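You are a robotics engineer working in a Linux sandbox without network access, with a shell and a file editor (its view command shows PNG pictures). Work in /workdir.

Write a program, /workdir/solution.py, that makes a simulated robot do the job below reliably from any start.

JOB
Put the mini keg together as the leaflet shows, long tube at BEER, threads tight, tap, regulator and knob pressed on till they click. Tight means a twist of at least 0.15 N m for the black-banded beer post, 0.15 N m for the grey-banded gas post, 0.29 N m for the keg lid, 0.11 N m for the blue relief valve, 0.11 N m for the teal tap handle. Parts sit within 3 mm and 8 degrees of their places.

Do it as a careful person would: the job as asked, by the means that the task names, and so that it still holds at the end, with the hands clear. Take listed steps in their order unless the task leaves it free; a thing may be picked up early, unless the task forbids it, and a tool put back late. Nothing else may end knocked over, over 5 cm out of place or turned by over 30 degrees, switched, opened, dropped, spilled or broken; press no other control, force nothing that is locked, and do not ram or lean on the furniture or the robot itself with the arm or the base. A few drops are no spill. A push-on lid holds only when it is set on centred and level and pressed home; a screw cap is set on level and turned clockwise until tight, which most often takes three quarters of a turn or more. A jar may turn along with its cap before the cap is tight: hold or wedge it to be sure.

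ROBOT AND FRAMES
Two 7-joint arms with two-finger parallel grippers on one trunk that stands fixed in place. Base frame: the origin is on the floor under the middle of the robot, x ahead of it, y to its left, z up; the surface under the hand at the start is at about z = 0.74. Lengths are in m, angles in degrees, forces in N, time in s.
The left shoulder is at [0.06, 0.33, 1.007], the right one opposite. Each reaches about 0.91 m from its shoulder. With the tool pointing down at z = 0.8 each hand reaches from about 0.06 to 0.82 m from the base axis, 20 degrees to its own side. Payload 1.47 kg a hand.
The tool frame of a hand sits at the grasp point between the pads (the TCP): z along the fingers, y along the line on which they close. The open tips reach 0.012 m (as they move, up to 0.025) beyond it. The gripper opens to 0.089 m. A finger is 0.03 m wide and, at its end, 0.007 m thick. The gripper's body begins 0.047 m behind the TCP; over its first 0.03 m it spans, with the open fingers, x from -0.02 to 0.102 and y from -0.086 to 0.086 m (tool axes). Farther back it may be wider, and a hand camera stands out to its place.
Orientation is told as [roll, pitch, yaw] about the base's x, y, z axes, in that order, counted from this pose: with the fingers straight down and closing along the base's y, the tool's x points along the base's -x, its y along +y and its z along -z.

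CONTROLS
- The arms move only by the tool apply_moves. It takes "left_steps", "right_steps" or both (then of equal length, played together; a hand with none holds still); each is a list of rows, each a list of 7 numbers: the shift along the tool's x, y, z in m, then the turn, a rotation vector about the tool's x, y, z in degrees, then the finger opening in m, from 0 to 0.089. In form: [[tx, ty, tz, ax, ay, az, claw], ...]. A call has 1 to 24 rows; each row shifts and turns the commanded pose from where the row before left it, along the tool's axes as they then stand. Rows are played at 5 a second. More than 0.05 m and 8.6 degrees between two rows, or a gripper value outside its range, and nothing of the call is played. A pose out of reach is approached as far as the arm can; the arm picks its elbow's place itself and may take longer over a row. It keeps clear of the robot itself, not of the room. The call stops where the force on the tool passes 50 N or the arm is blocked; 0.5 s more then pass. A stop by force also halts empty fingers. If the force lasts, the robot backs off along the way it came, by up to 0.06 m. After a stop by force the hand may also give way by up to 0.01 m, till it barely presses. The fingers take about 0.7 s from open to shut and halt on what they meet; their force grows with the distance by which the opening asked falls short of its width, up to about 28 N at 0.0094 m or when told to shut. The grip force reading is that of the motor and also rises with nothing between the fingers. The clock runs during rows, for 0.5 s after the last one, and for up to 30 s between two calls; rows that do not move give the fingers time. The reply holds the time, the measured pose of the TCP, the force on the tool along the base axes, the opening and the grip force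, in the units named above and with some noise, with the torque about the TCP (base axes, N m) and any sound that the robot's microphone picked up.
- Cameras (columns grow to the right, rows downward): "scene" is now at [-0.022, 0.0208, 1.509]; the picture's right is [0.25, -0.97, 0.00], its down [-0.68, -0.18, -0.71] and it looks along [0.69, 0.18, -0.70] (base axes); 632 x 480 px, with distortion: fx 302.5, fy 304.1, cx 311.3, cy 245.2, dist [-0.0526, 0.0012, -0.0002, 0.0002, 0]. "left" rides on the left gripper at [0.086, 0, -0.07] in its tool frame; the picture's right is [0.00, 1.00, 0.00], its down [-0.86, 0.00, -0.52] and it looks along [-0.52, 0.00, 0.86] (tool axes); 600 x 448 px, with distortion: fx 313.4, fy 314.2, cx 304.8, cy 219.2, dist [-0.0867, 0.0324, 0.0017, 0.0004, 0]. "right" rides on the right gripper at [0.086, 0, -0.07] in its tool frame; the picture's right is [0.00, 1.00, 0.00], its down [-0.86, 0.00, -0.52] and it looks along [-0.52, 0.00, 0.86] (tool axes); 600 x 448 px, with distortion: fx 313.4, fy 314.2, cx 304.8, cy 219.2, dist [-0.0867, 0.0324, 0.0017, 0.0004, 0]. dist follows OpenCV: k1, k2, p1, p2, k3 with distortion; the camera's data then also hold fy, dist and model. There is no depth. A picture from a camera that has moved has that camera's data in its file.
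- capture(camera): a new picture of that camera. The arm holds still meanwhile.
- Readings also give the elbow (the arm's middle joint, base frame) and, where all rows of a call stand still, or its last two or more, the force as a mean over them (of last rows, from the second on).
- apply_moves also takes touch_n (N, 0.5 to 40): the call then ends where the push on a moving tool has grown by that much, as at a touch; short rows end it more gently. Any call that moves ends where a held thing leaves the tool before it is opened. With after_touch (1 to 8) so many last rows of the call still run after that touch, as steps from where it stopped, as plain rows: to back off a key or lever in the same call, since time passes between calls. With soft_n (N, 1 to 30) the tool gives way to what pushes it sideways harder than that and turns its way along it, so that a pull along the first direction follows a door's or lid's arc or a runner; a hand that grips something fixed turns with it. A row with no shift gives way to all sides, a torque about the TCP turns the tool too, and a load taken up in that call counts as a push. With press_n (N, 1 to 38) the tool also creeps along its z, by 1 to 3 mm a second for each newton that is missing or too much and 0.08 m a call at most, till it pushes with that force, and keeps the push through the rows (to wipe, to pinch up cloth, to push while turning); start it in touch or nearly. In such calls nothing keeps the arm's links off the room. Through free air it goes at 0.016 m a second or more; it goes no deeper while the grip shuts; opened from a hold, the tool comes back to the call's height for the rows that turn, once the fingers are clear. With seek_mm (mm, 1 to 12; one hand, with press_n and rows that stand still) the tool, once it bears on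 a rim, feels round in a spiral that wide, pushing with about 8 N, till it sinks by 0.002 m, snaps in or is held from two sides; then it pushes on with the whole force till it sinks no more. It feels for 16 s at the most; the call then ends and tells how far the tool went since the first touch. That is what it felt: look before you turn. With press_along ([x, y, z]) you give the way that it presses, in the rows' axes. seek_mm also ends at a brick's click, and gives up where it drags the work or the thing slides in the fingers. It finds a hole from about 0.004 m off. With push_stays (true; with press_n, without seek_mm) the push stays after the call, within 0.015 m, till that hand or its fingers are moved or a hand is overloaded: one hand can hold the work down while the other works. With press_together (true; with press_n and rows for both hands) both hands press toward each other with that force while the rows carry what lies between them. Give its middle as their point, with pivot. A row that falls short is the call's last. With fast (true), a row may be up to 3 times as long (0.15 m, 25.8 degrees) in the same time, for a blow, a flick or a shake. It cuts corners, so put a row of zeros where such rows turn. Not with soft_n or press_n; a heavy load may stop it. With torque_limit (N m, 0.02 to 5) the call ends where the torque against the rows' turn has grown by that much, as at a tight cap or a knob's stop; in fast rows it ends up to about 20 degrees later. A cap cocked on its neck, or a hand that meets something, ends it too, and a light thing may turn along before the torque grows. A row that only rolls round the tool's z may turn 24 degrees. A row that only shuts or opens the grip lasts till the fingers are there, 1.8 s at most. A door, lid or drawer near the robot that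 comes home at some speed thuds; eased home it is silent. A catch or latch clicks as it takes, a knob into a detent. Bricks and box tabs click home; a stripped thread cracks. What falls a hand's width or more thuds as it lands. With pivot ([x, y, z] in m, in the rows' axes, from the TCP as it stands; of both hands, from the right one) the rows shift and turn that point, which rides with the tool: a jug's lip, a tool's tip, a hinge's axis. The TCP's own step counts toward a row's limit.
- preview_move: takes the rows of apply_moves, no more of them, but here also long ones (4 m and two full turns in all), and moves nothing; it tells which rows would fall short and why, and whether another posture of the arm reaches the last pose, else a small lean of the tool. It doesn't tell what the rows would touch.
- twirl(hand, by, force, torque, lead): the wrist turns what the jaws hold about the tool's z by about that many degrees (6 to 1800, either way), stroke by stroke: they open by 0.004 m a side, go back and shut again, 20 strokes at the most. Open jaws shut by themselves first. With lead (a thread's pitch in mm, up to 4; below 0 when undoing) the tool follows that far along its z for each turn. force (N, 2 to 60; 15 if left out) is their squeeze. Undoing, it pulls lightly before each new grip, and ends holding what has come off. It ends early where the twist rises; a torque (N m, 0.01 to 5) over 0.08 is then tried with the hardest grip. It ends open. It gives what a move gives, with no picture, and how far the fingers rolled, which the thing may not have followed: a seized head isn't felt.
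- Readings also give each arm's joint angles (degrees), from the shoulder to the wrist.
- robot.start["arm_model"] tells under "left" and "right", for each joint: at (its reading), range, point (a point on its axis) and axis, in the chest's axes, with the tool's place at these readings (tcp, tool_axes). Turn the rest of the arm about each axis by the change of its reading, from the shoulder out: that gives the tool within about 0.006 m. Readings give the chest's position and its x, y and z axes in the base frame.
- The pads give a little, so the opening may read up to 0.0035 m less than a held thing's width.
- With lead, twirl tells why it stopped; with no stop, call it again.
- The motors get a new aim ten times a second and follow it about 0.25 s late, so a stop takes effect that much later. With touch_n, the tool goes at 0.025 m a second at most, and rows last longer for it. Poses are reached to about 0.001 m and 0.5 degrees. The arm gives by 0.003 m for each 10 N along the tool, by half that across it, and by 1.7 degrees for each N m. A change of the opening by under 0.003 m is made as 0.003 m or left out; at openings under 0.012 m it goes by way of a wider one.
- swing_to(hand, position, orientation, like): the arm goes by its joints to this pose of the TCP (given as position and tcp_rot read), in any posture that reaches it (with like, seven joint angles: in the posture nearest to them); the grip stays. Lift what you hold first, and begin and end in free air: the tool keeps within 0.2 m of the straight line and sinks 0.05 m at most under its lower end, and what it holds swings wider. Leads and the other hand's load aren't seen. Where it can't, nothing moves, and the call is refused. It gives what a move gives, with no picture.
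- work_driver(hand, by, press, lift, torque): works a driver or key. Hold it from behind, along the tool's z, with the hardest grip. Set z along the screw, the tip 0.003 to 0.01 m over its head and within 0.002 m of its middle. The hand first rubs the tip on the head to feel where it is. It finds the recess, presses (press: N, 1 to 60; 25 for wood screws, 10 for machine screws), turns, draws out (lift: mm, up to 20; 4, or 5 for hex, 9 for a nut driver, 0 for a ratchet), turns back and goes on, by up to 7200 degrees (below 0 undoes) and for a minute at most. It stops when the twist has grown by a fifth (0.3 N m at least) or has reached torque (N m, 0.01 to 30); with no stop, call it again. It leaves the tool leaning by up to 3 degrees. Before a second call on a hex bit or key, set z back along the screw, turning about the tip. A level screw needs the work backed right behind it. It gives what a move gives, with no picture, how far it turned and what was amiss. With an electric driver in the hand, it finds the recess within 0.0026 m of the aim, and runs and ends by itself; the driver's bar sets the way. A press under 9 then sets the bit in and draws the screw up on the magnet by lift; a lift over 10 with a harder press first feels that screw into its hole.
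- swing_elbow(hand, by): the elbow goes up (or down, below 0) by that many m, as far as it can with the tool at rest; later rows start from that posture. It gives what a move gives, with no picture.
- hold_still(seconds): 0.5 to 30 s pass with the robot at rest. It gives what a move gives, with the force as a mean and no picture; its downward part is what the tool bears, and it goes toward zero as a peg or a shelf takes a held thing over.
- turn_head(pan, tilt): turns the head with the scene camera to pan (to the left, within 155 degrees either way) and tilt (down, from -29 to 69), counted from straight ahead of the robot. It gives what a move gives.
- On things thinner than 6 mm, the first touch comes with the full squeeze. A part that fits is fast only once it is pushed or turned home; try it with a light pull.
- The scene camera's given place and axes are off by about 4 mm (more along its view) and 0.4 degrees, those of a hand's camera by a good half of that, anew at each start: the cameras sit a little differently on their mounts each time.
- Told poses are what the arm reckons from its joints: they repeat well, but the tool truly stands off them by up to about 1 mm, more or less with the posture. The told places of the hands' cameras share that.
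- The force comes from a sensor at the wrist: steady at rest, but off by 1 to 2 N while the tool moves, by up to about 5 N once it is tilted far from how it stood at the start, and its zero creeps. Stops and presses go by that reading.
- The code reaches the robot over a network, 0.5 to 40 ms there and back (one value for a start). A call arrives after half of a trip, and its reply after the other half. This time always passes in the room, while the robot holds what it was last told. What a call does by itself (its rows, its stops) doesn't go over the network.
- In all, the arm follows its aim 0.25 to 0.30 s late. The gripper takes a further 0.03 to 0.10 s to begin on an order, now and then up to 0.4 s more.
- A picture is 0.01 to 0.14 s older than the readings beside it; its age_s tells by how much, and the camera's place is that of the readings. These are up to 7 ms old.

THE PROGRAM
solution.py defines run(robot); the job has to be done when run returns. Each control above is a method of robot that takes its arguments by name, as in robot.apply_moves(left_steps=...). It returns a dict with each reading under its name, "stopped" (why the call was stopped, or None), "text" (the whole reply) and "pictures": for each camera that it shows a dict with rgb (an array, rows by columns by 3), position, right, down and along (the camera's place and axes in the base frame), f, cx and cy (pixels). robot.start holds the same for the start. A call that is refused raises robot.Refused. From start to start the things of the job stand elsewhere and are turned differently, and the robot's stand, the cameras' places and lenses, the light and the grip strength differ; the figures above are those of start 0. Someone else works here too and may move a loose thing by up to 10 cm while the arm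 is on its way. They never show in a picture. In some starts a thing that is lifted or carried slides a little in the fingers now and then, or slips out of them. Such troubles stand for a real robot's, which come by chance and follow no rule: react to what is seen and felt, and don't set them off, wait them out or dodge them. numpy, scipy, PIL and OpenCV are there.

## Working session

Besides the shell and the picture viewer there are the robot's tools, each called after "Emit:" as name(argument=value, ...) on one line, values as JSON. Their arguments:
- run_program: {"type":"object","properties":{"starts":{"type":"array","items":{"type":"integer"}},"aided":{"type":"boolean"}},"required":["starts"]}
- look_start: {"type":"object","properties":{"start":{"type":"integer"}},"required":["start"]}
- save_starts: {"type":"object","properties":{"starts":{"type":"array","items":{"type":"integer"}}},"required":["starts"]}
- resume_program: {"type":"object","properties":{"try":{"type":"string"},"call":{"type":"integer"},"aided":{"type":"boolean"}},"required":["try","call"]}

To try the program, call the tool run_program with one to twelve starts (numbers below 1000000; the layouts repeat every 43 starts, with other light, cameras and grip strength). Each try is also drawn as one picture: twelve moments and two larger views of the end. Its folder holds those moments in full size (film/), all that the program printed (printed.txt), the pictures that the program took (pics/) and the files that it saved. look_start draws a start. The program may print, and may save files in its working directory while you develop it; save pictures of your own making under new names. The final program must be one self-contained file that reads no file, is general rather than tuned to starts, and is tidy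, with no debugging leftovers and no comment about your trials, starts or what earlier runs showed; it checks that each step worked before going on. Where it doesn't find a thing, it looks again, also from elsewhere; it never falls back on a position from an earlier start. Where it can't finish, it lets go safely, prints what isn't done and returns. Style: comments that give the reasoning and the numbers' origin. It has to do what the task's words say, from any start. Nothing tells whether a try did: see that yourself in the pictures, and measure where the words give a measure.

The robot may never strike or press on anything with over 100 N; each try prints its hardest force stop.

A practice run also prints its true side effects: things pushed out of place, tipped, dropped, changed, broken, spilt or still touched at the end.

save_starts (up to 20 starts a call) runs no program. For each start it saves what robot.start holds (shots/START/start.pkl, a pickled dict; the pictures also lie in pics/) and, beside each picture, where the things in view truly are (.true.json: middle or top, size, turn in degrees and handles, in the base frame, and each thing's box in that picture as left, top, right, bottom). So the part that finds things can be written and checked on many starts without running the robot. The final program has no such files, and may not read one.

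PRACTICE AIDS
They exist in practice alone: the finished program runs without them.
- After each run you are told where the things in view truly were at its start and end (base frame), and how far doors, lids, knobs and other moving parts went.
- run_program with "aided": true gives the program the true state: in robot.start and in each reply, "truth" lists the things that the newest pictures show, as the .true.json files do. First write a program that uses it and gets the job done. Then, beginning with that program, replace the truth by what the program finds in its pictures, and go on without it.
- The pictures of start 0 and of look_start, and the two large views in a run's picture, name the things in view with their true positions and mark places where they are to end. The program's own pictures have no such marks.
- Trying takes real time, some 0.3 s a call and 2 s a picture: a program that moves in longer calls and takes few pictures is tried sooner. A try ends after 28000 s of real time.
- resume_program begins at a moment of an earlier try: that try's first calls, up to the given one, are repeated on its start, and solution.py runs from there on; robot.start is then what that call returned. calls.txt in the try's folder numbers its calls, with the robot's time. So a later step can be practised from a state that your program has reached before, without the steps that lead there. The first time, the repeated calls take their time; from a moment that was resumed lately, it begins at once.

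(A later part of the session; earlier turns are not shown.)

```bash
cd /workdir; grep -n "def in_hand" -A62 src/d_fit.py
```

```text
367:def in_hand(view, hold):
368-    """The held part as the picture shows it, in the tool frame. The pads keep it in their middle, but it can tip
369-    between them, and a tube, which hangs by its thin flange, can lean either way. The picture tells how far the
370-    part is off across the line of sight. The first millimetre of that is the grip's own error; more means that
371-    it slid down. One that hardly shows there is also sought along its axis, as far as it can have slid."""
372-    (position, axes), held = view.hand, hold.piece
373-    along, height = unit(np.cross(held.axis, [0, 1, 0])), hold.lowest + 0.005
374-    hangs = "tube" in held.kind
375-    view.hide_nose(held.moved(axes, position))
376-    across = along if hangs else unit(np.cross([0, 1, 0], held.middle - CAMERA))
377-    near_side = along * np.sign(along @ (CAMERA - held.foot))
378-    # Seen from straight above, the flange hides a tube's end, and with that its lean.
379-    play = 8 if abs(along @ (unit(held.foot - CAMERA) - unit(held.middle - CAMERA))) > 0.03 else 0
380-
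381-    def posed(x):
382-        tips = np.outer(x[:, 1], [0, 1, 0]) + np.outer(x[:, 2], along)
383-        axis = Rotation.from_rotvec(tips, degrees=True).apply(held.axis)
384-        return held.foot + np.outer(x[:, 0], across) + held.axis * height - axis * (height + x[:, 3:]), axis
385-
386-    def score(x, fine):
387-        feet, axis = posed(x)
388-        feet = position + feet @ axes.T
389-        fit, seen = view.match(held.shape, feet, axis @ axes.T, fine)
390-        if hangs:  # a tube's end is little of its outline, but it alone tells the lean toward the camera
391-            out = level(np.linspace(-60, 60, 7)) @ [near_side, [0, 1, 0], [0, 0, 0]] @ axes.T
392-            fit += 0.3 * view.follows(feet[:, None] + 3.8 * MM * out, np.cross(axes @ held.axis, out) * MM, fine)[0]
393-        unlikely = abs(x[:, 0]) / 0.002 + np.hypot(x[:, 1], x[:, 2]).clip(0, 12) / 2
394-        return fit * (seen if hangs else np.minimum(seen / 0.6, 1)) - 0.02 * unlikely
395-
396-    def seek(slid, *coarse):
397-        close = [(min(span, step), step / 3) for span, step in coarse]
398-        return search(score, np.array([0, 0, 0, slid]), [(False, *coarse), (True, *close)])
399-    ranges = [(0.003, 0.5 * MM), (play, 0.4), (play, 0.4)] if hangs else [(0.006, 0.5 * MM), (48, 1.5), (0, 1)]
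400-    (best, fit), room = seek(0, *ranges, (0, 1)), held.shape.height - height
401-    if fit < 0.25 and room > 0.015 and not hangs:
402-        far = seek(room / 2, (0.002, MM), (48, 3), (0, 1), (room / 2, 1.5 * MM))
403-        best, fit = far if far[1] > fit else (best, fit)
404-    (foot,), (axis,) = posed(best[None])
405-    if held.shape.ring:  # its wall is drawn to the pads' middle from any side
406-        foot = foot - across * best[0]
407-    elif not hangs:
408-        sideways, downward = along @ across, -held.axis @ across
409-        slide = max(best[0] - sideways * MM, 0) * max(downward, 0) / (downward ** 2 + 0.05)
410-        offset = (best[0] - slide * downward) * sideways / (sideways ** 2 + 0.1)
411-        foot += along * offset - held.axis * slide - across * best[0]
412-    return Piece(held.kind, foot, axis, held.nose) if fit > 0.2 else held
413-
414-
415-def refit(views, keg, piece, span, turn=180):
416-    """Fits a part's place within that span and turn. Returns its score and the part."""
417-    def score(places, fine, nosed=True):
418-        feet, axes, noses = resting(piece.kind, places, piece.attitude)
419-        return likeness(views, keg, piece.kind, feet, axes, noses if nosed else None)
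420-
421-    def stage(reach, step, *heading):
422-        return False, (reach, step), (reach, step), (0, 1), heading
423-    if piece.lying:
424-        place, fit = search(score, piece.place, [stage(span, MM, min(turn, 15), 3), stage(MM, 0.5 * MM, 2, 1)])
425-    else:
426-        place, fit = search(lambda places, fine: score(places, fine, False), piece.place, [stage(span, 0.7 * MM, 0, 1)])
427-        if piece.nose is not None:
428-            place, fit = search(score, place, [stage(MM, MM, turn, 4), stage(0, 1, 3, 1)])
429-    return fit, Piece.at(piece.kind, place, piece.attitude)
```

```bash
cd /workdir; grep -n -B14 -A3 "slipped out" runs/047_start132/log.txt | cut -c1-220 | head -60; echo; grep -n -B10 -A3 "slipped out" runs/047_start138/log.txt | cut -c1-220 | tail -24
```

```text
78-#66 t127.6 l rise n2  0.5499 0.1178 0.9724 h-15.1 t1.6 F0.1,0.0,0.1  g24.0/0 q3=-22 q7=5 
79-#67 t129.4 l fly n6 fast=1.0 0.4882 0.0499 1.0350 h-0.1 t20.0 F0.0,0.0,0.5  g0.0/22 q3=-14 q7=46 
80-#68   pic 021 view_keg short tube
81-      keg [ 0.5495  0.0509 -0.2026] err [-0.5  0.9] yaw -90.0
82-      TRUE [ 0.2 -0.9  0. ] tilt 0 yaw 139.0
83-      CHECK short tube [0.5 0.  0. ] 0
84-== plan poppet left cost 4.0 tilt 0 width 12 pick [  0.5649   0.2182   0.7949 330.       0.    ] place [  0.5493  -0.0171   0.9439 330.       0.    ]
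85-#69 t133.7 l fly n9 fast=1.0 0.5652 0.2186 0.8297 h-29.8 t0.1 F0.1,-0.2,0.5  g26.0/0 q3=-28 q7=-27 
86-#70   pic 022 approach poppet
87-      confirm err [-0.4  0.9  0. ] nose None moved 1.0
88-#71 t136.1 l descend n9 touch_=5.0 0.5659 0.2189 0.7948 h-29.7 t0.1 F0.1,-0.2,0.7  g26.0/0 q3=-26 q7=-29 
89-#72 t137.1 l grasp n1  0.5658 0.2189 0.7948 h-29.7 t0.1 F0.2,-0.2,0.4  g12.0/28 q3=-26 q7=-29 
90-#73 t138.1 l rise n2  0.5654 0.2191 0.8296 h-29.7 t0.1 F-0.1,-0.2,0.1  g12.0/28 q3=-27 q7=-27 
91-#74 t141.0 l fly n13  0.5346 -0.0095 0.9772 h-30.1 t0.0 F0.1,-0.2,0.4  g0.0/23 q3=-21 q7=0 row 12: the held thing left the tool heard: thud
92:!! poppet: the poppet slipped out
93-#75 t141.9 l let_go n1  0.5346 -0.0094 0.9771 h-30.1 t0.0 F0.3,0.0,0.3  g12.0/0 q3=-21 q7=0 
94-#76 t142.9 l rise n2  0.5347 -0.0086 1.0172 h-30.1 t0.0 F0.0,0.1,0.1  g12.0/0 q3=-21 q7=0 
95-#77 t144.9 l fly n7 fast=1.0 0.4883 0.0509 1.0350 h-0.1 t19.8 F0.0,-0.1,0.6  g0.0/23 q3=-22 q7=47 

490-      TRUE [ 0.6 -0.8  0. ] tilt 0 yaw -49.0
491-      CHECK handle [ 0.5 -0.5  1. ] 0
492-== plan knob right cost 2.4 tilt 5 width 28 pick [ 0.5639 -0.4131  0.769  37.5     5.    ] place [ 0.6534 -0.0242  1.009  22.5     5.    ]
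493-#384 t718.0 r fly n12 fast=1.0 0.5641 -0.4136 0.8039 h37.5 t4.8 F0.1,0.2,-0.1  g42.0/0 q3=-34 q7=-67 
494-#385   pic 068 approach knob
495-      confirm err [-1.  -1.2  0. ] nose None moved 1.0
496-#386 t720.7 r descend n10 touch_=5.0 0.5635 -0.4138 0.7689 h37.5 t4.8 F0.2,0.3,-0.3  g42.0/0 q3=-32 q7=-71 
497-#387 t721.9 r grasp n1  0.5634 -0.4138 0.7690 h37.5 t4.8 F0.0,0.2,-0.3  g28.1/28 q3=-32 q7=-71 
498-#388 t722.9 r rise n2  0.5624 -0.4139 0.8036 h37.5 t4.8 F0.3,0.3,-0.3  g28.1/28 q3=-35 q7=-68 
499-#389 t726.5 r fly n24  0.5984 -0.2128 1.0957 h29.6 t4.8 F0.7,0.2,-0.1  g0.0/20 q3=-36 q7=-23 row 15: the held thing left the tool heard: thud
500:!! knob: the knob slipped out
501-#390 t727.5 r let_go n1  0.5984 -0.2130 1.0956 h29.6 t4.8 F0.4,-0.1,0.1  g12.0/0 q3=-36 q7=-23  heard: thud, thud
502-#391 t728.6 r rise n3  0.5982 -0.2129 1.1352 h29.7 t4.7 F0.5,0.4,-0.7  g12.0/0 q3=-35 q7=-24 
503-#392 t730.6 r fly n7 fast=1.0 0.5911 -0.0923 1.0352 h0.1 t20.1 F0.1,0.2,-0.1  g0.0/22 q3=-30 q7=29 
```

```bash
cd /workdir; grep -E "== plan|confirm|stock|!!|make_room|keg \[" runs/047_start142/log.txt | cut -c1-250 | sed -n '14,75p'
```

```text
== plan gas post left cost 1.0 tilt 0 width 25 pick [  0.5713   0.3521   0.7754 352.5      0.    ] place [ 0.5994  0.1184  0.9399 90.      0.    ]
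      confirm err [-0.7  0.7  0. ] nose None moved 2.0
      keg [ 0.5989  0.0506 -0.1874] err [-1.1  0.6] yaw -90.0
== plan beer post left cost 1.1 tilt -5 width 25 pick [ 0.4625  0.2539  0.7766 67.5    -5.    ] place [ 0.5987 -0.0176  0.9411 90.     -5.    ]
      confirm err [-0.7 -1.   0. ] nose None moved 2.0
      confirm err [-0.1  0.8  0.4] nose None moved 1.0
      keg [ 0.5988  0.0502 -0.5774] err [-1.2  0.2] yaw -90.0
== plan gasket left cost 2.5 tilt 0 width 10 pick [  0.4773  -0.0857   0.7675 337.5      0.    ] place [  0.608    0.0726   0.9425 337.5      0.    ]
      confirm err [-0.7 -0.3  0. ] nose None moved 1.0
      keg [ 0.5992  0.0502 -0.6974] err [-0.8  0.2] yaw -90.0
!! no plan lid [ 0.156 -0.041  0.74 ]
!! lid: no hand gets at it
      keg [ 0.5983  0.0501 -0.4874] err [-1.7  0.1] yaw -90.0
stock [('lid', [0.756, 0.009, 0.74], 0), ('valve', [0.694, -0.122, 0.74], 0), ('tap', [0.775, -0.075, 0.74], 0), ('regulator', [0.639, -0.166, 0.74], 0), ('handle', [0.443, 0.091, 0.74], 0), ('knob', [0.429, -0.207, 0.74], 0)] keg [ 0.5983  0.0501 -0
stock [('lid', [0.755, 0.009, 0.74], 0), ('valve', [0.693, -0.121, 0.74], 0), ('tap', [0.776, -0.074, 0.74], 0), ('regulator', [0.639, -0.165, 0.74], 0), ('handle', [0.443, 0.091, 0.74], 0), ('knob', [0.429, -0.207, 0.74], 0)] keg [ 0.5983  0.0501 -0
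      keg [ 0.5983  0.0502 -0.4874] err [-1.7  0.2] yaw -90.0
!! no plan lid [0.07  0.018 0.929]
#247 t436.0 l make_room n4  0.5994 0.0502 0.9313 h61.7 t-0.2 F5.5,-2.2,-6.9  g46.8/28 q3=44 q7=104 
#248 t438.1 l make_room n8  0.6173 0.0393 0.9332 h61.6 t-0.1 F-11.6,6.8,-0.1  g46.8/28 q3=42 q7=103 
#249 t439.3 l make_room n3  0.6239 0.0357 0.9322 h61.5 t-0.2 F-9.6,4.0,-3.1  g46.8/28 q3=41 q7=103 
#250 t440.8 l make_room n5  0.6229 0.0361 0.9314 h61.4 t-0.1 F-6.0,4.1,0.6  g46.3/28 q3=41 q7=103 
      keg [0.6217 0.036  0.4126] err [-1.3  0. ] yaw -89.0
== plan lid right cost 12.3 tilt -125 width 58 pick [  0.6699   0.0678   0.9268 183.     -35.    ] place [  0.4244  -0.0244   0.7668 135.     -35.    ]
!! no plan lid [0.054 0.028 0.929]
!! lid: no hand gets at it
      keg [0.6225 0.0362 0.6526] err [-0.5  0.2] yaw -89.0
stock [('lid', [0.755, 0.009, 0.74], 0), ('valve', [0.695, -0.122, 0.74], 0), ('tap', [0.776, -0.075, 0.74], 0), ('regulator', [0.639, -0.165, 0.74], 0), ('handle', [0.443, 0.091, 0.74], 0), ('knob', [0.427, -0.207, 0.74], 0)] keg [0.6225 0.0362 0.65
stock [('lid', [0.755, 0.009, 0.74], 0), ('valve', [0.693, -0.121, 0.74], 0), ('tap', [0.776, -0.074, 0.74], 0), ('regulator', [0.639, -0.166, 0.74], 0), ('handle', [0.443, 0.091, 0.74], 0), ('knob', [0.428, -0.207, 0.74], 0)] keg [0.6225 0.0362 0.65
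      keg [0.6225 0.0363 0.6526] err [-0.5  0.3] yaw -89.0
!! no plan lid [ 0.071 -0.026  0.929]
#305 t543.1 l make_room n4  0.6226 0.0356 0.9314 h-47.0 t-0.0 F2.3,-1.9,-9.1  g46.8/28 q3=31 q7=-9 
#306 t545.0 l make_room n7  0.6312 0.0418 0.9357 h-47.7 t-0.0 F-10.6,-6.6,-1.8  g46.8/28 q3=31 q7=-11 
#307 t546.4 l make_room n4  0.6390 0.0509 0.9340 h-47.6 t-0.0 F-6.9,-6.0,-4.2  g46.8/28 q3=31 q7=-12 
#308 t548.3 l make_room n7  0.6364 0.0479 0.9318 h-47.5 t-0.0 F-6.3,-0.7,-0.2  g46.8/28 q3=30 q7=-11 
      keg [0.6357 0.0485 0.3226] err [-1.3  0.5] yaw -89.0
== plan lid right cost 16.1 tilt 15 width 0 pick [ 0.7028  0.0079  0.9256 29.7261 15.    ] place [  0.4898  -0.0899   0.7656 -45.      15.    ]
      confirm lying [-50.5  -8.2 180. ] heading 133 lean 90 -96.0 0
== plan lid right cost 16.3 tilt 30 width 0 pick [  0.7104   0.0001   0.9271 448.2516  30.    ] place [  0.4896  -0.0913   0.7671 450.      30.    ]
      confirm lying [-54.5  -2.2 180. ] heading 2 lean 90 -96.0 0
== plan lid right cost 15.4 tilt 15 width 0 pick [ 0.7068  0.0079  0.9256 32.     15.    ] place [  0.4298  -0.0299   0.7656 -60.      15.    ]
      confirm lying [-49.   -6.7 180. ] heading -49 lean 90 -96.0 0
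== plan lid right cost 18.2 tilt 30 width 0 pick [ 0.7119  0.0016  0.9271 86.1146 30.    ] place [ 0.4896 -0.0913  0.7671 90.     30.    ]
      confirm lying [-55.5   1.3 180. ] heading -4 lean 90 -96.0 0
== plan lid right cost 15.5 tilt 15 width 0 pick [ 0.7058  0.0114  0.9256 26.     15.    ] place [  0.4298  -0.0299   0.7656 -60.      15.    ]
      confirm lying [-49.   -6.7 180. ] heading 134 lean 90 -96.0 0
!! no plan lid [ 0.083 -0.052  0.929]
#329 t590.2 l make_room n4  0.6353 0.0481 0.9316 h-10.9 t-0.5 F-3.0,-0.7,-11.8  g46.1/28 q3=15 q7=20 
#330 t591.9 l make_room n6  0.6344 0.0363 0.9324 h-10.5 t-0.3 F-0.4,5.7,-11.6  g46.1/28 q3=15 q7=22 
#331 t593.0 l make_room n3  0.6334 0.0333 0.9337 h-10.4 t-0.2 F1.5,7.3,-10.7  g46.1/28 q3=14 q7=22 
#332 t594.8 l make_room n6  0.6343 0.0363 0.9320 h-10.6 t-0.2 F-3.8,4.6,-5.2  g46.1/28 q3=15 q7=21 
      keg [0.6349 0.0367 0.5626] err [-1.1 -0.3] yaw -89.0
== plan lid left cost 18.4 tilt 30 width 0 pick [  0.7116   0.0049   0.9271 284.2516  30.    ] place [  0.5092   0.1919   0.7671 285.      30.    ]
      confirm lying [-51.    3.3 180. ] heading -1 lean 90 -93.0 0
!! lid: it could not be fetched
      keg [0.6345 0.0368 0.5626] err [-1.5 -0.2] yaw -89.0
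stock [('lid', [0.762, 0.008, 0.74], 0), ('valve', [0.693, -0.121, 0.74], 0), ('tap', [0.776, -0.074, 0.74], 0), ('regulator', [0.639, -0.165, 0.74], 0), ('handle', [0.442, 0.09, 0.74], 0), ('knob', [0.427, -0.207, 0.74], 0)] keg [0.6345 0.0368 0.562
stock [('lid', [0.761, 0.009, 0.74], 0), ('valve', [0.693, -0.121, 0.74], 0), ('tap', [0.776, -0.073, 0.74], 0), ('regulator', [0.639, -0.165, 0.74], 0), ('handle', [0.442, 0.09, 0.74], 0), ('knob', [0.427, -0.207, 0.74], 0)] keg [0.6345 0.0368 0.562
      keg [0.6345 0.0365 0.5626] err [-1.5 -0.5] yaw -89.0
!! no plan lid [ 0.127 -0.028  0.74 ]
#384 t684.4 l make_room n4  0.6350 0.0361 0.9314 h-115.8 t0.1 F5.2,-4.3,-8.4  g46.8/28 q3=57 q7=-69 
#385 t688.9 l make_room n20  0.5695 0.0695 0.9356 h-115.6 t0.1 F8.4,-4.0,-5.1  g46.8/28 q3=65 q7=-66 
#386 t689.8 l make_room n2  0.5653 0.0700 0.9338 h-115.9 t-0.0 F6.8,-2.1,-2.5  g46.8/27 q3=64 q7=-67 
```

```bash
cd /workdir; grep -E "== plan|confirm|stock|!!|make_room|keg \[" runs/047_start142/log.txt | cut -c1-200 | sed -n '75,100p'; cat runs/047_start142/printed.txt; grep -n -B3 -A3 "lid" runs/047_start142/log.txt | grep stock | head -2 | cut -c1-900
```

```text
#386 t689.8 l make_room n2  0.5653 0.0700 0.9338 h-115.9 t-0.0 F6.8,-2.1,-2.5  g46.8/27 q3=64 q7=-67 
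#387 t691.1 l make_room n4  0.5658 0.0700 0.9333 h-116.0 t0.1 F2.4,-1.5,2.4  g46.8/28 q3=64 q7=-67 
      keg [0.565  0.0706 1.7026] err [-1.  -0.4] yaw -88.0
== plan lid right cost 5.3 tilt 25 width 58 pick [ 0.7607  0.0081  0.7681 45.     25.    ] place [ 0.565   0.0697  0.9411 90.     25.    ]
      confirm err [-0.3  0.1  0. ] nose None moved 2.0
      confirm err [ 0.4 -0.5  1. ] nose None moved 1.0
      keg [0.5656 0.0706 1.4926] err [-0.4 -0.4] yaw -88.0
== plan valve right cost 1.5 tilt 0 width 21 pick [ 0.6933 -0.1213  0.7725 67.5     0.    ] place [ 0.5656  0.0706  0.9545 67.5     0.    ]
      confirm err [-0.7 -0.   0. ] nose None moved 1.0
      keg [0.566  0.0708 1.4926] err [ 0.  -0.2] yaw -88.0
== plan tap right cost 3.4 tilt -20 width 27 pick [  0.7745  -0.073    0.7864 166.     -20.    ] place [   0.5664    0.0028    0.9744 -178.5074  -20.    ]
      confirm err [ 1.1 -0.1  0. ] nose 0.0 moved 1.0
      keg [0.5657 0.0707 1.4926] err [-0.3 -0.3] yaw -88.0
== plan regulator right cost 2.2 tilt 10 width 28 pick [   0.6386   -0.1654    0.785  -331.       10.    ] place [   0.5639    0.1387    0.973  -358.5074   10.    ]
      confirm err [-0.7 -1.1  0. ] nose -3.0 moved 1.0
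      keg [0.5658 0.0709 1.4926] err [-0.2 -0.1] yaw -88.0
== plan handle right cost 6.8 tilt 45 width 26 pick [  0.435    0.091    0.7942 352.5     45.    ] place [  0.5711  -0.0031   1.0397 120.      45.    ]
      confirm err [-0.3  1.5  0. ] nose None moved 3.0
      confirm err [ 2.4  0.9 -0.7] nose None moved 1.0
      keg [0.5679 0.0696 2.8726] err [-0.1 -0.4] yaw -87.0
== plan knob right cost 3.0 tilt 15 width 28 pick [  0.4275  -0.2079   0.7708 120.      15.    ] place [ 0.564   0.1372  1.0108 37.5    15.    ]
      confirm err [ 1.  -0.3  0. ] nose None moved 2.0
      keg [0.568  0.0698 2.7526] err [-0.  -0.2] yaw -87.0
t348 no plan lid [ 0.156 -0.041  0.74 ]
t348 lid: no hand gets at it
t422 no plan lid [0.07  0.018 0.929]
t456 no plan lid [0.054 0.028 0.929]
t456 lid: no hand gets at it
t526 no plan lid [ 0.071 -0.026  0.929]
t577 no plan lid [ 0.083 -0.052  0.929]
t603 lid: it could not be fetched
t670 no plan lid [ 0.127 -0.028  0.74 ]
real 1719 cpu 166 mem 294
37:stock [('long tube', [0.633, 0.34, 0.748], 0), ('short tube', [0.767, 0.207, 0.74], 0), ('poppet', [0.649, 0.197, 0.76], 0), ('poppet', [0.644, 0.246, 0.76], 0), ('beer post', [0.463, 0.254, 0.74], 0), ('gas post', [0.571, 0.352, 0.74], 0), ('gasket', [0.468, -0.108, 0.74], 0), ('lid', [0.755, 0.009, 0.74], 0), ('valve', [0.693, -0.122, 0.74], 0), ('tap', [0.776, -0.073, 0.74], 0), ('regulator', [0.64, -0.166, 0.74], 0), ('handle', [0.443, 0.091, 0.74], 0), ('knob', [0.429, -0.208, 0.74], 0)] keg [ 0.5996  0.0504 -0.1874] leaflet [0.8176 0.1064 1.    ]
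281:stock [('lid', [0.756, 0.009, 0.74], 0), ('valve', [0.694, -0.122, 0.74], 0), ('tap', [0.775, -0.075, 0.74], 0), ('regulator', [0.639, -0.166, 0.74], 0), ('handle', [0.443, 0.091, 0.74], 0), ('knob', [0.429, -0.207, 0.74], 0)] keg [ 0.5983  0.0501 -0.4874] leaflet [0.8176 0.1064 1.    ]
```

View /workdir/runs/047_start142/film.png

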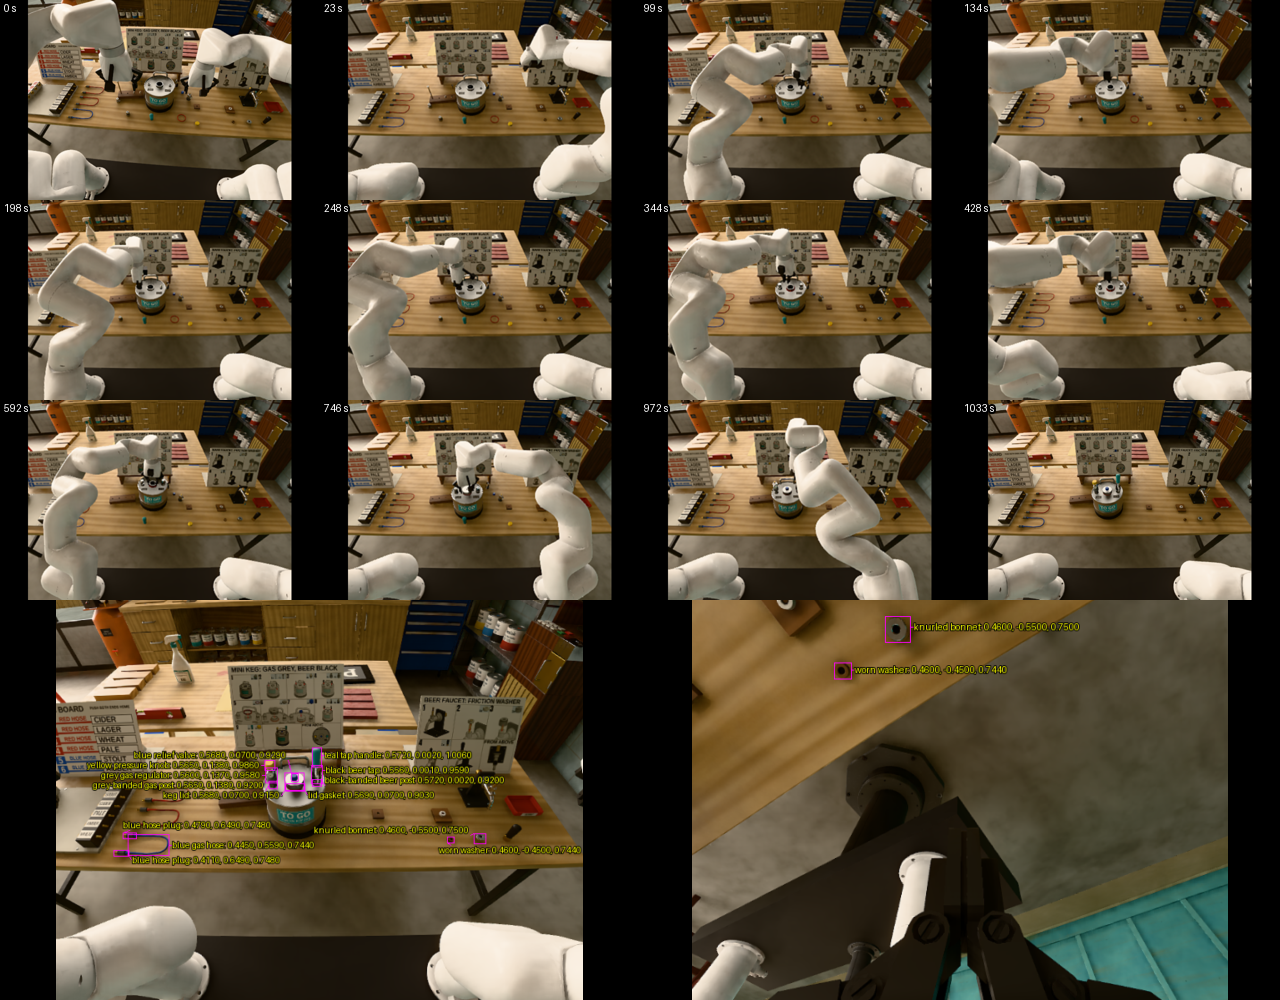

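```bash
cd /workdir; for d in runs/*_start13 runs/*_start56 runs/*_start99; do echo $d; grep -E "== plan lid|no plan|make_room" $d/log.txt | cut -c1-160 | head -8; grep -m1 stock $d/log.txt | grep -o "('lid', [^)]*)\|keg .*"; done; echo; grep -E "== plan|confirm|stock|!!|make_room|keg \[" runs/047_start137/log.txt | cut -c1-200 | sed -n '14,70p'
```

```text
runs/025_start13
#51 t81.2 l make_room n13  0.5842 0.0213 0.9310 h-29.9 t-0.1 F2.2,7.6,0.3  g46.5/27 q3=11 q7=4 
#52 t82.2 l make_room n2  0.5841 0.0213 0.9309 h-29.9 t-0.1 F2.6,7.8,1.6  g46.5/28 q3=11 q7=4 
('lid', [0.757, 0.009, 0.74], 0)
keg [0.6002 0.0506 0.0873] leaflet [0.8169 0.1071 0.5   ]
runs/026_start13
#51 t80.4 l make_room n6  0.6004 0.0504 0.9311 h-30.3 t-0.2 F3.1,-4.9,-8.5  g46.5/28 q3=11 q7=0 
#52 t83.4 l make_room n12  0.5842 0.0247 0.9319 h-29.7 t-0.5 F4.7,4.7,-7.4  g46.5/28 q3=11 q7=4 
#53 t84.9 l make_room n5  0.5841 0.0247 0.9319 h-29.7 t-0.3 F-0.5,7.1,3.2  g46.5/28 q3=11 q7=4 
('lid', [0.757, 0.009, 0.74], 0)
keg [0.6002 0.0507 0.0627] leaflet [0.8162 0.1025 1.    ]
runs/027_start13
!! no plan lid [ 0.157 -0.042  0.74 ]
#307 t609.3 l make_room n4  0.6001 0.0508 0.9308 h-90.0 t-0.0 F-1.7,-1.2,-11.6  g46.8/28 q3=11 q7=-59 
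#308 t612.3 l make_room n12  0.5611 0.0528 0.9328 h-89.5 t-0.2 F3.5,0.5,-16.4  g46.8/27 q3=12 q7=-57 
#309 t613.2 l make_room n2  0.5601 0.0520 0.9337 h-89.4 t-0.3 F3.7,2.2,-15.5  g46.8/28 q3=12 q7=-57 
#310 t614.8 l make_room n5  0.5619 0.0531 0.9326 h-89.5 t-0.0 F3.8,0.4,-9.4  g46.8/28 q3=12 q7=-58 
== plan lid right cost 4.6 tilt 20 width 58 pick [ 0.7589  0.0098  0.7701 45.     20.    ] place [ 0.5625  0.0536  0.9431 82.5    20.    ]
('lid', [0.756, 0.009, 0.74], 0)
keg [0.6005 0.0508 0.004 ] leaflet [0.817  0.1063 0.5   ]
runs/029_start13
!! no plan lid [ 0.158 -0.042  0.74 ]
#205 t379.6 l make_room n4  0.6001 0.0508 0.9312 h-90.1 t-0.1 F2.8,-1.3,-8.7  g46.8/28 q3=15 q7=-58 
#206 t382.3 l make_room n11  0.5644 0.0537 0.9339 h-89.8 t-0.2 F9.0,0.3,-7.3  g46.8/28 q3=16 q7=-56 
#207 t383.5 l make_room n3  0.5621 0.0527 0.9349 h-89.6 t-0.3 F9.8,2.2,-6.8  g46.8/28 q3=16 q7=-56 
#208 t385.2 l make_room n6  0.5664 0.0532 0.9323 h-89.9 t0.1 F9.1,-2.4,-2.7  g46.8/28 q3=16 q7=-57 
== plan lid right cost 4.5 tilt 20 width 58 pick [ 0.758   0.0097  0.7701 45.     20.    ] place [ 0.5665  0.0543  0.9431 82.5    20.    ]
('lid', [0.757, 0.009, 0.74], 0)
keg [0.6003 0.0508 0.1073] leaflet [0.8168 0.1053 0.75  ]
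runs/036_start56
runs/037_start56
!! no plan lid [ 0.155 -0.04   0.74 ]
#198 t377.8 l make_room n4  0.5990 0.0493 0.9309 h-92.6 t-0.1 F-2.7,0.2,-9.1  g46.8/24 q3=11 q7=-62 
#199 t380.6 l make_room n11  0.5659 0.0532 0.9329 h-92.3 t-0.1 F6.5,-0.1,-11.7  g46.8/24 q3=12 q7=-60 
#200 t381.8 l make_room n3  0.5629 0.0530 0.9346 h-92.1 t-0.1 F8.5,1.6,-8.9  g46.8/24 q3=12 q7=-60 
#201 t383.6 l make_room n6  0.5663 0.0535 0.9331 h-92.3 t0.2 F5.1,-1.1,-3.7  g46.8/24 q3=12 q7=-60 
== plan lid right cost 5.1 tilt 20 width 58 pick [ 0.7556  0.0094  0.7676 45.     20.    ] place [ 0.5664  0.0539  0.9406 82.5    20.    ]
== plan lid left cost 4.1 tilt 5 width 58 pick [ 0.7367  0.1006  0.765  60.      5.    ] place [ 0.5662  0.0542  0.938  45.      5.    ]
('lid', [0.756, 0.009, 0.74], 0)
keg [ 0.6007  0.0512 -0.0442] leaflet [0.8172 0.1059 1.    ]
runs/041_start99
!! no plan short tube [0.085 0.084 0.744]
#83 t165.5 r make_room n4  0.5997 0.0506 0.9308 h-29.5 t0.1 F1.3,-1.2,-12.1  g46.3/25 q3=33 q7=76 
#84 t168.3 r make_room n11  0.5809 0.0234 0.9371 h-28.9 t0.1 F2.6,6.8,-8.6  g46.1/24 q3=37 q7=75 
#85 t170.0 r make_room n6  0.5823 0.0280 0.9352 h-29.0 t0.4 F4.6,6.6,-3.8  g46.1/24 q3=37 q7=76 
!! no plan lid [ 0.17 -0.02  0.74]
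== plan lid left cost 8.3 tilt 60 width 58 pick [  0.5549   0.1309   0.9307  96.8344 -30.    ] place [  0.5102   0.2324   0.7651 277.5     60.    ]
== plan lid left cost 8.8 tilt -35 width 58 pick [  0.5585   0.1268   0.9293 264.8344  55.    ] place [  0.4507   0.2906   0.7675 345.     -35.    ]
== plan lid left cost 7.7 tilt 65 width 58 pick [  0.5588   0.099    0.9304 -62.6911 -25.    ] place [  0.5102   0.2321   0.7641 277.5     65.    ]
('lid', [0.756, 0.008, 0.74], 0)
keg [0.6004 0.0507 0.2299] leaflet [0.8184 0.1087 1.    ]

      keg [ 0.6013 -0.0001 -1.2566] err [ 1.3 -0.1] yaw -90.0
== plan gas post left cost 0.8 tilt 0 width 25 pick [ 0.5384  0.2645  0.7754 82.5     0.    ] place [ 0.6028  0.0678  0.9399 90.      0.    ]
      confirm err [-0.6 -0.6  0. ] nose None moved 2.0
      keg [0.5993 0.0084 3.1234] err [0.3 0.4] yaw -87.0
== plan beer post right cost 2.6 tilt 15 width 25 pick [ 0.7417 -0.0828  0.7784 90.     15.    ] place [ 0.6029 -0.0601  0.9429 82.5    15.    ]
!! beer post: it is no longer where it was
      keg [0.5986 0.0089 3.0334] err [-0.4  0.9] yaw -87.0
stock [('beer post', [0.768, 0.009, 0.74], 0), ('gasket', [0.716, 0.391, 0.74], 0), ('lid', [0.486, -0.188, 0.74], 0), ('valve', [0.466, 0.018, 0.74], 0), ('tap', [0.685, -0.211, 0.74], 0), ('regulato
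!! no plan beer post [0.169 0.    0.74 ]
#178 t332.4 l make_room n4  0.5984 0.0079 0.9310 h-20.6 t-0.0 F4.6,-5.3,-8.4  g46.8/28 q3=39 q7=24 
#179 t335.0 l make_room n10  0.5916 -0.0128 0.9320 h-20.0 t-0.3 F2.3,8.6,-4.0  g46.8/28 q3=38 q7=26 
#180 t336.3 l make_room n4  0.5892 -0.0194 0.9352 h-19.7 t-0.0 F3.3,12.5,0.7  g46.8/28 q3=38 q7=27 
#181 t338.7 l make_room n9  0.5909 -0.0145 0.9318 h-20.0 t-0.2 F-3.0,6.4,3.2  g46.8/28 q3=38 q7=26 
      keg [ 0.5919 -0.0139  4.0834] err [-0.1  1.1] yaw -86.0
!! no plan beer post [0.176 0.023 0.74 ]
#189 t354.0 l make_room n4  0.5916 -0.0146 0.9313 h-32.0 t-0.3 F2.5,-5.2,-7.4  g46.4/28 q3=39 q7=14 
#190 t355.3 l make_room n4  0.5914 -0.0147 0.9315 h-31.5 t-0.5 F4.9,5.1,-6.0  g46.4/28 q3=39 q7=15 
#191 t356.7 l make_room n4  0.5900 -0.0188 0.9338 h-31.0 t-0.1 F6.1,9.1,-2.6  g46.0/27 q3=39 q7=16 
#192 t358.8 l make_room n8  0.5922 -0.0162 0.9319 h-31.0 t0.2 F3.1,1.4,-0.1  g46.0/27 q3=39 q7=16 
      keg [ 0.5925 -0.0156  2.9134] err [0.5 0.4] yaw -87.0
!! no plan beer post [0.175 0.025 0.74 ]
#200 t374.1 l make_room n4  0.5921 -0.0157 0.9307 h-41.8 t-0.0 F2.9,-2.8,-9.0  g46.8/28 q3=41 q7=5 
#201 t375.4 l make_room n4  0.5911 -0.0154 0.9308 h-41.3 t-0.2 F5.5,4.3,-8.6  g46.8/28 q3=41 q7=6 
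#202 t376.6 l make_room n3  0.5884 -0.0193 0.9331 h-41.2 t-0.2 F5.2,8.4,-5.4  g46.8/28 q3=40 q7=7 
#203 t378.7 l make_room n8  0.5910 -0.0161 0.9310 h-41.3 t0.1 F1.8,4.0,-1.5  g46.8/28 q3=41 q7=6 
      keg [ 0.5918 -0.0151  3.2734] err [0.8 0.9] yaw -87.0
!! no plan beer post [0.176 0.024 0.74 ]
#212 t397.3 l make_room n4  0.5915 -0.0164 0.9315 h-35.8 t-0.0 F0.2,-4.0,-6.2  g46.8/28 q3=-1 q7=-3 
#213 t398.7 l make_room n4  0.5913 -0.0164 0.9316 h-35.3 t-0.0 F6.8,0.7,-7.6  g46.8/28 q3=-1 q7=-2 
#214 t399.8 l make_room n3  0.5892 -0.0186 0.9334 h-35.1 t0.1 F8.0,6.7,-4.6  g46.8/29 q3=-1 q7=-1 
#215 t401.9 l make_room n8  0.5916 -0.0167 0.9319 h-35.1 t0.2 F2.3,0.7,0.3  g46.4/28 q3=-1 q7=-2 
      keg [ 0.5917 -0.0163  2.9434] err [0.7 0.7] yaw -87.0
!! no plan beer post [0.176 0.025 0.74 ]
#223 t416.8 l make_room n4  0.5916 -0.0168 0.9314 h-33.6 t-0.1 F2.7,-3.7,-6.3  g46.4/28 q3=-1 q7=-1 
#224 t418.5 l make_room n6  0.5842 -0.0261 0.9325 h-33.4 t-0.2 F4.9,3.4,-5.1  g46.0/27 q3=-1 q7=1 
#225 t419.7 l make_room n3  0.5838 -0.0276 0.9334 h-33.1 t-0.4 F4.1,9.8,-2.8  g46.0/27 q3=-1 q7=1 
#226 t421.8 l make_room n8  0.5846 -0.0259 0.9324 h-33.2 t-0.0 F-1.4,2.0,2.9  g46.0/27 q3=-1 q7=1 
      keg [ 0.5848 -0.0256  0.7534] err [0.8 0.4] yaw -89.0
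== plan beer post left cost 4.9 tilt 20 width 25 pick [  0.7669   0.0103   0.779  307.5     20.    ] place [  0.5845  -0.0927   0.9435 322.5     20.    ]
      confirm err [-0.5  1.1  0. ] nose None moved 2.0
      confirm err [-0.1 -0.2  0.2] nose None moved 1.0
      keg [ 0.5849 -0.0254  0.8734] err [-0.1  0.6] yaw -89.0
== plan gasket left cost 2.5 tilt 0 width 10 pick [  0.7279   0.4115   0.7675 330.       0.    ] place [  0.597   -0.0045   0.9425 330.       0.    ]
      confirm err [-1.2 -0.5  0. ] nose None moved 1.0
      keg [ 0.5851 -0.0259  0.8734] err [0.1 0.1] yaw -89.0
      keg [ 0.5853 -0.0256  0.8734] err [0.3 0.4] yaw -89.0
      keg [ 0.5853 -0.0259  0.8734] err [0.3 0.1] yaw -89.0
== plan lid right cost 0.8 tilt 0 width 58 pick [  0.4858  -0.1882   0.7637 105.       0.    ] place [ 0.5853 -0.0259  0.9367 60.      0.    ]
      confirm err [0.3 0.7 0. ] nose None moved 2.0
      keg [ 0.584  -0.0251  0.5434] err [-1.   0.9] yaw -89.0
== plan valve right cost 8.6 tilt 50 width 21 pick [  0.4588   0.021    0.775  337.5     50.    ] place [  0.5759  -0.024    0.957  352.5     50.    ]
      confirm err [-1.3  0.8  0. ] nose None moved 1.0
      confirm err [ 0.6  0.2 -0.2] nose None moved 1.0
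      keg [ 0.5838 -0.0252  0.5434] err [-1.2  0.8] yaw -89.0
== plan tap right cost 1.4 tilt 0 width 27 pick [ 0.6855 -0.2109  0.7828 -7.      0.    ] place [   0.5844   -0.0932    0.9708 -179.4566    0.    ]
      confirm err [-0.8  0.9  0. ] nose -1.0 moved 2.0
      keg [ 0.5839 -0.0253  0.4234] err [-1.1  0.7] yaw -89.0
```

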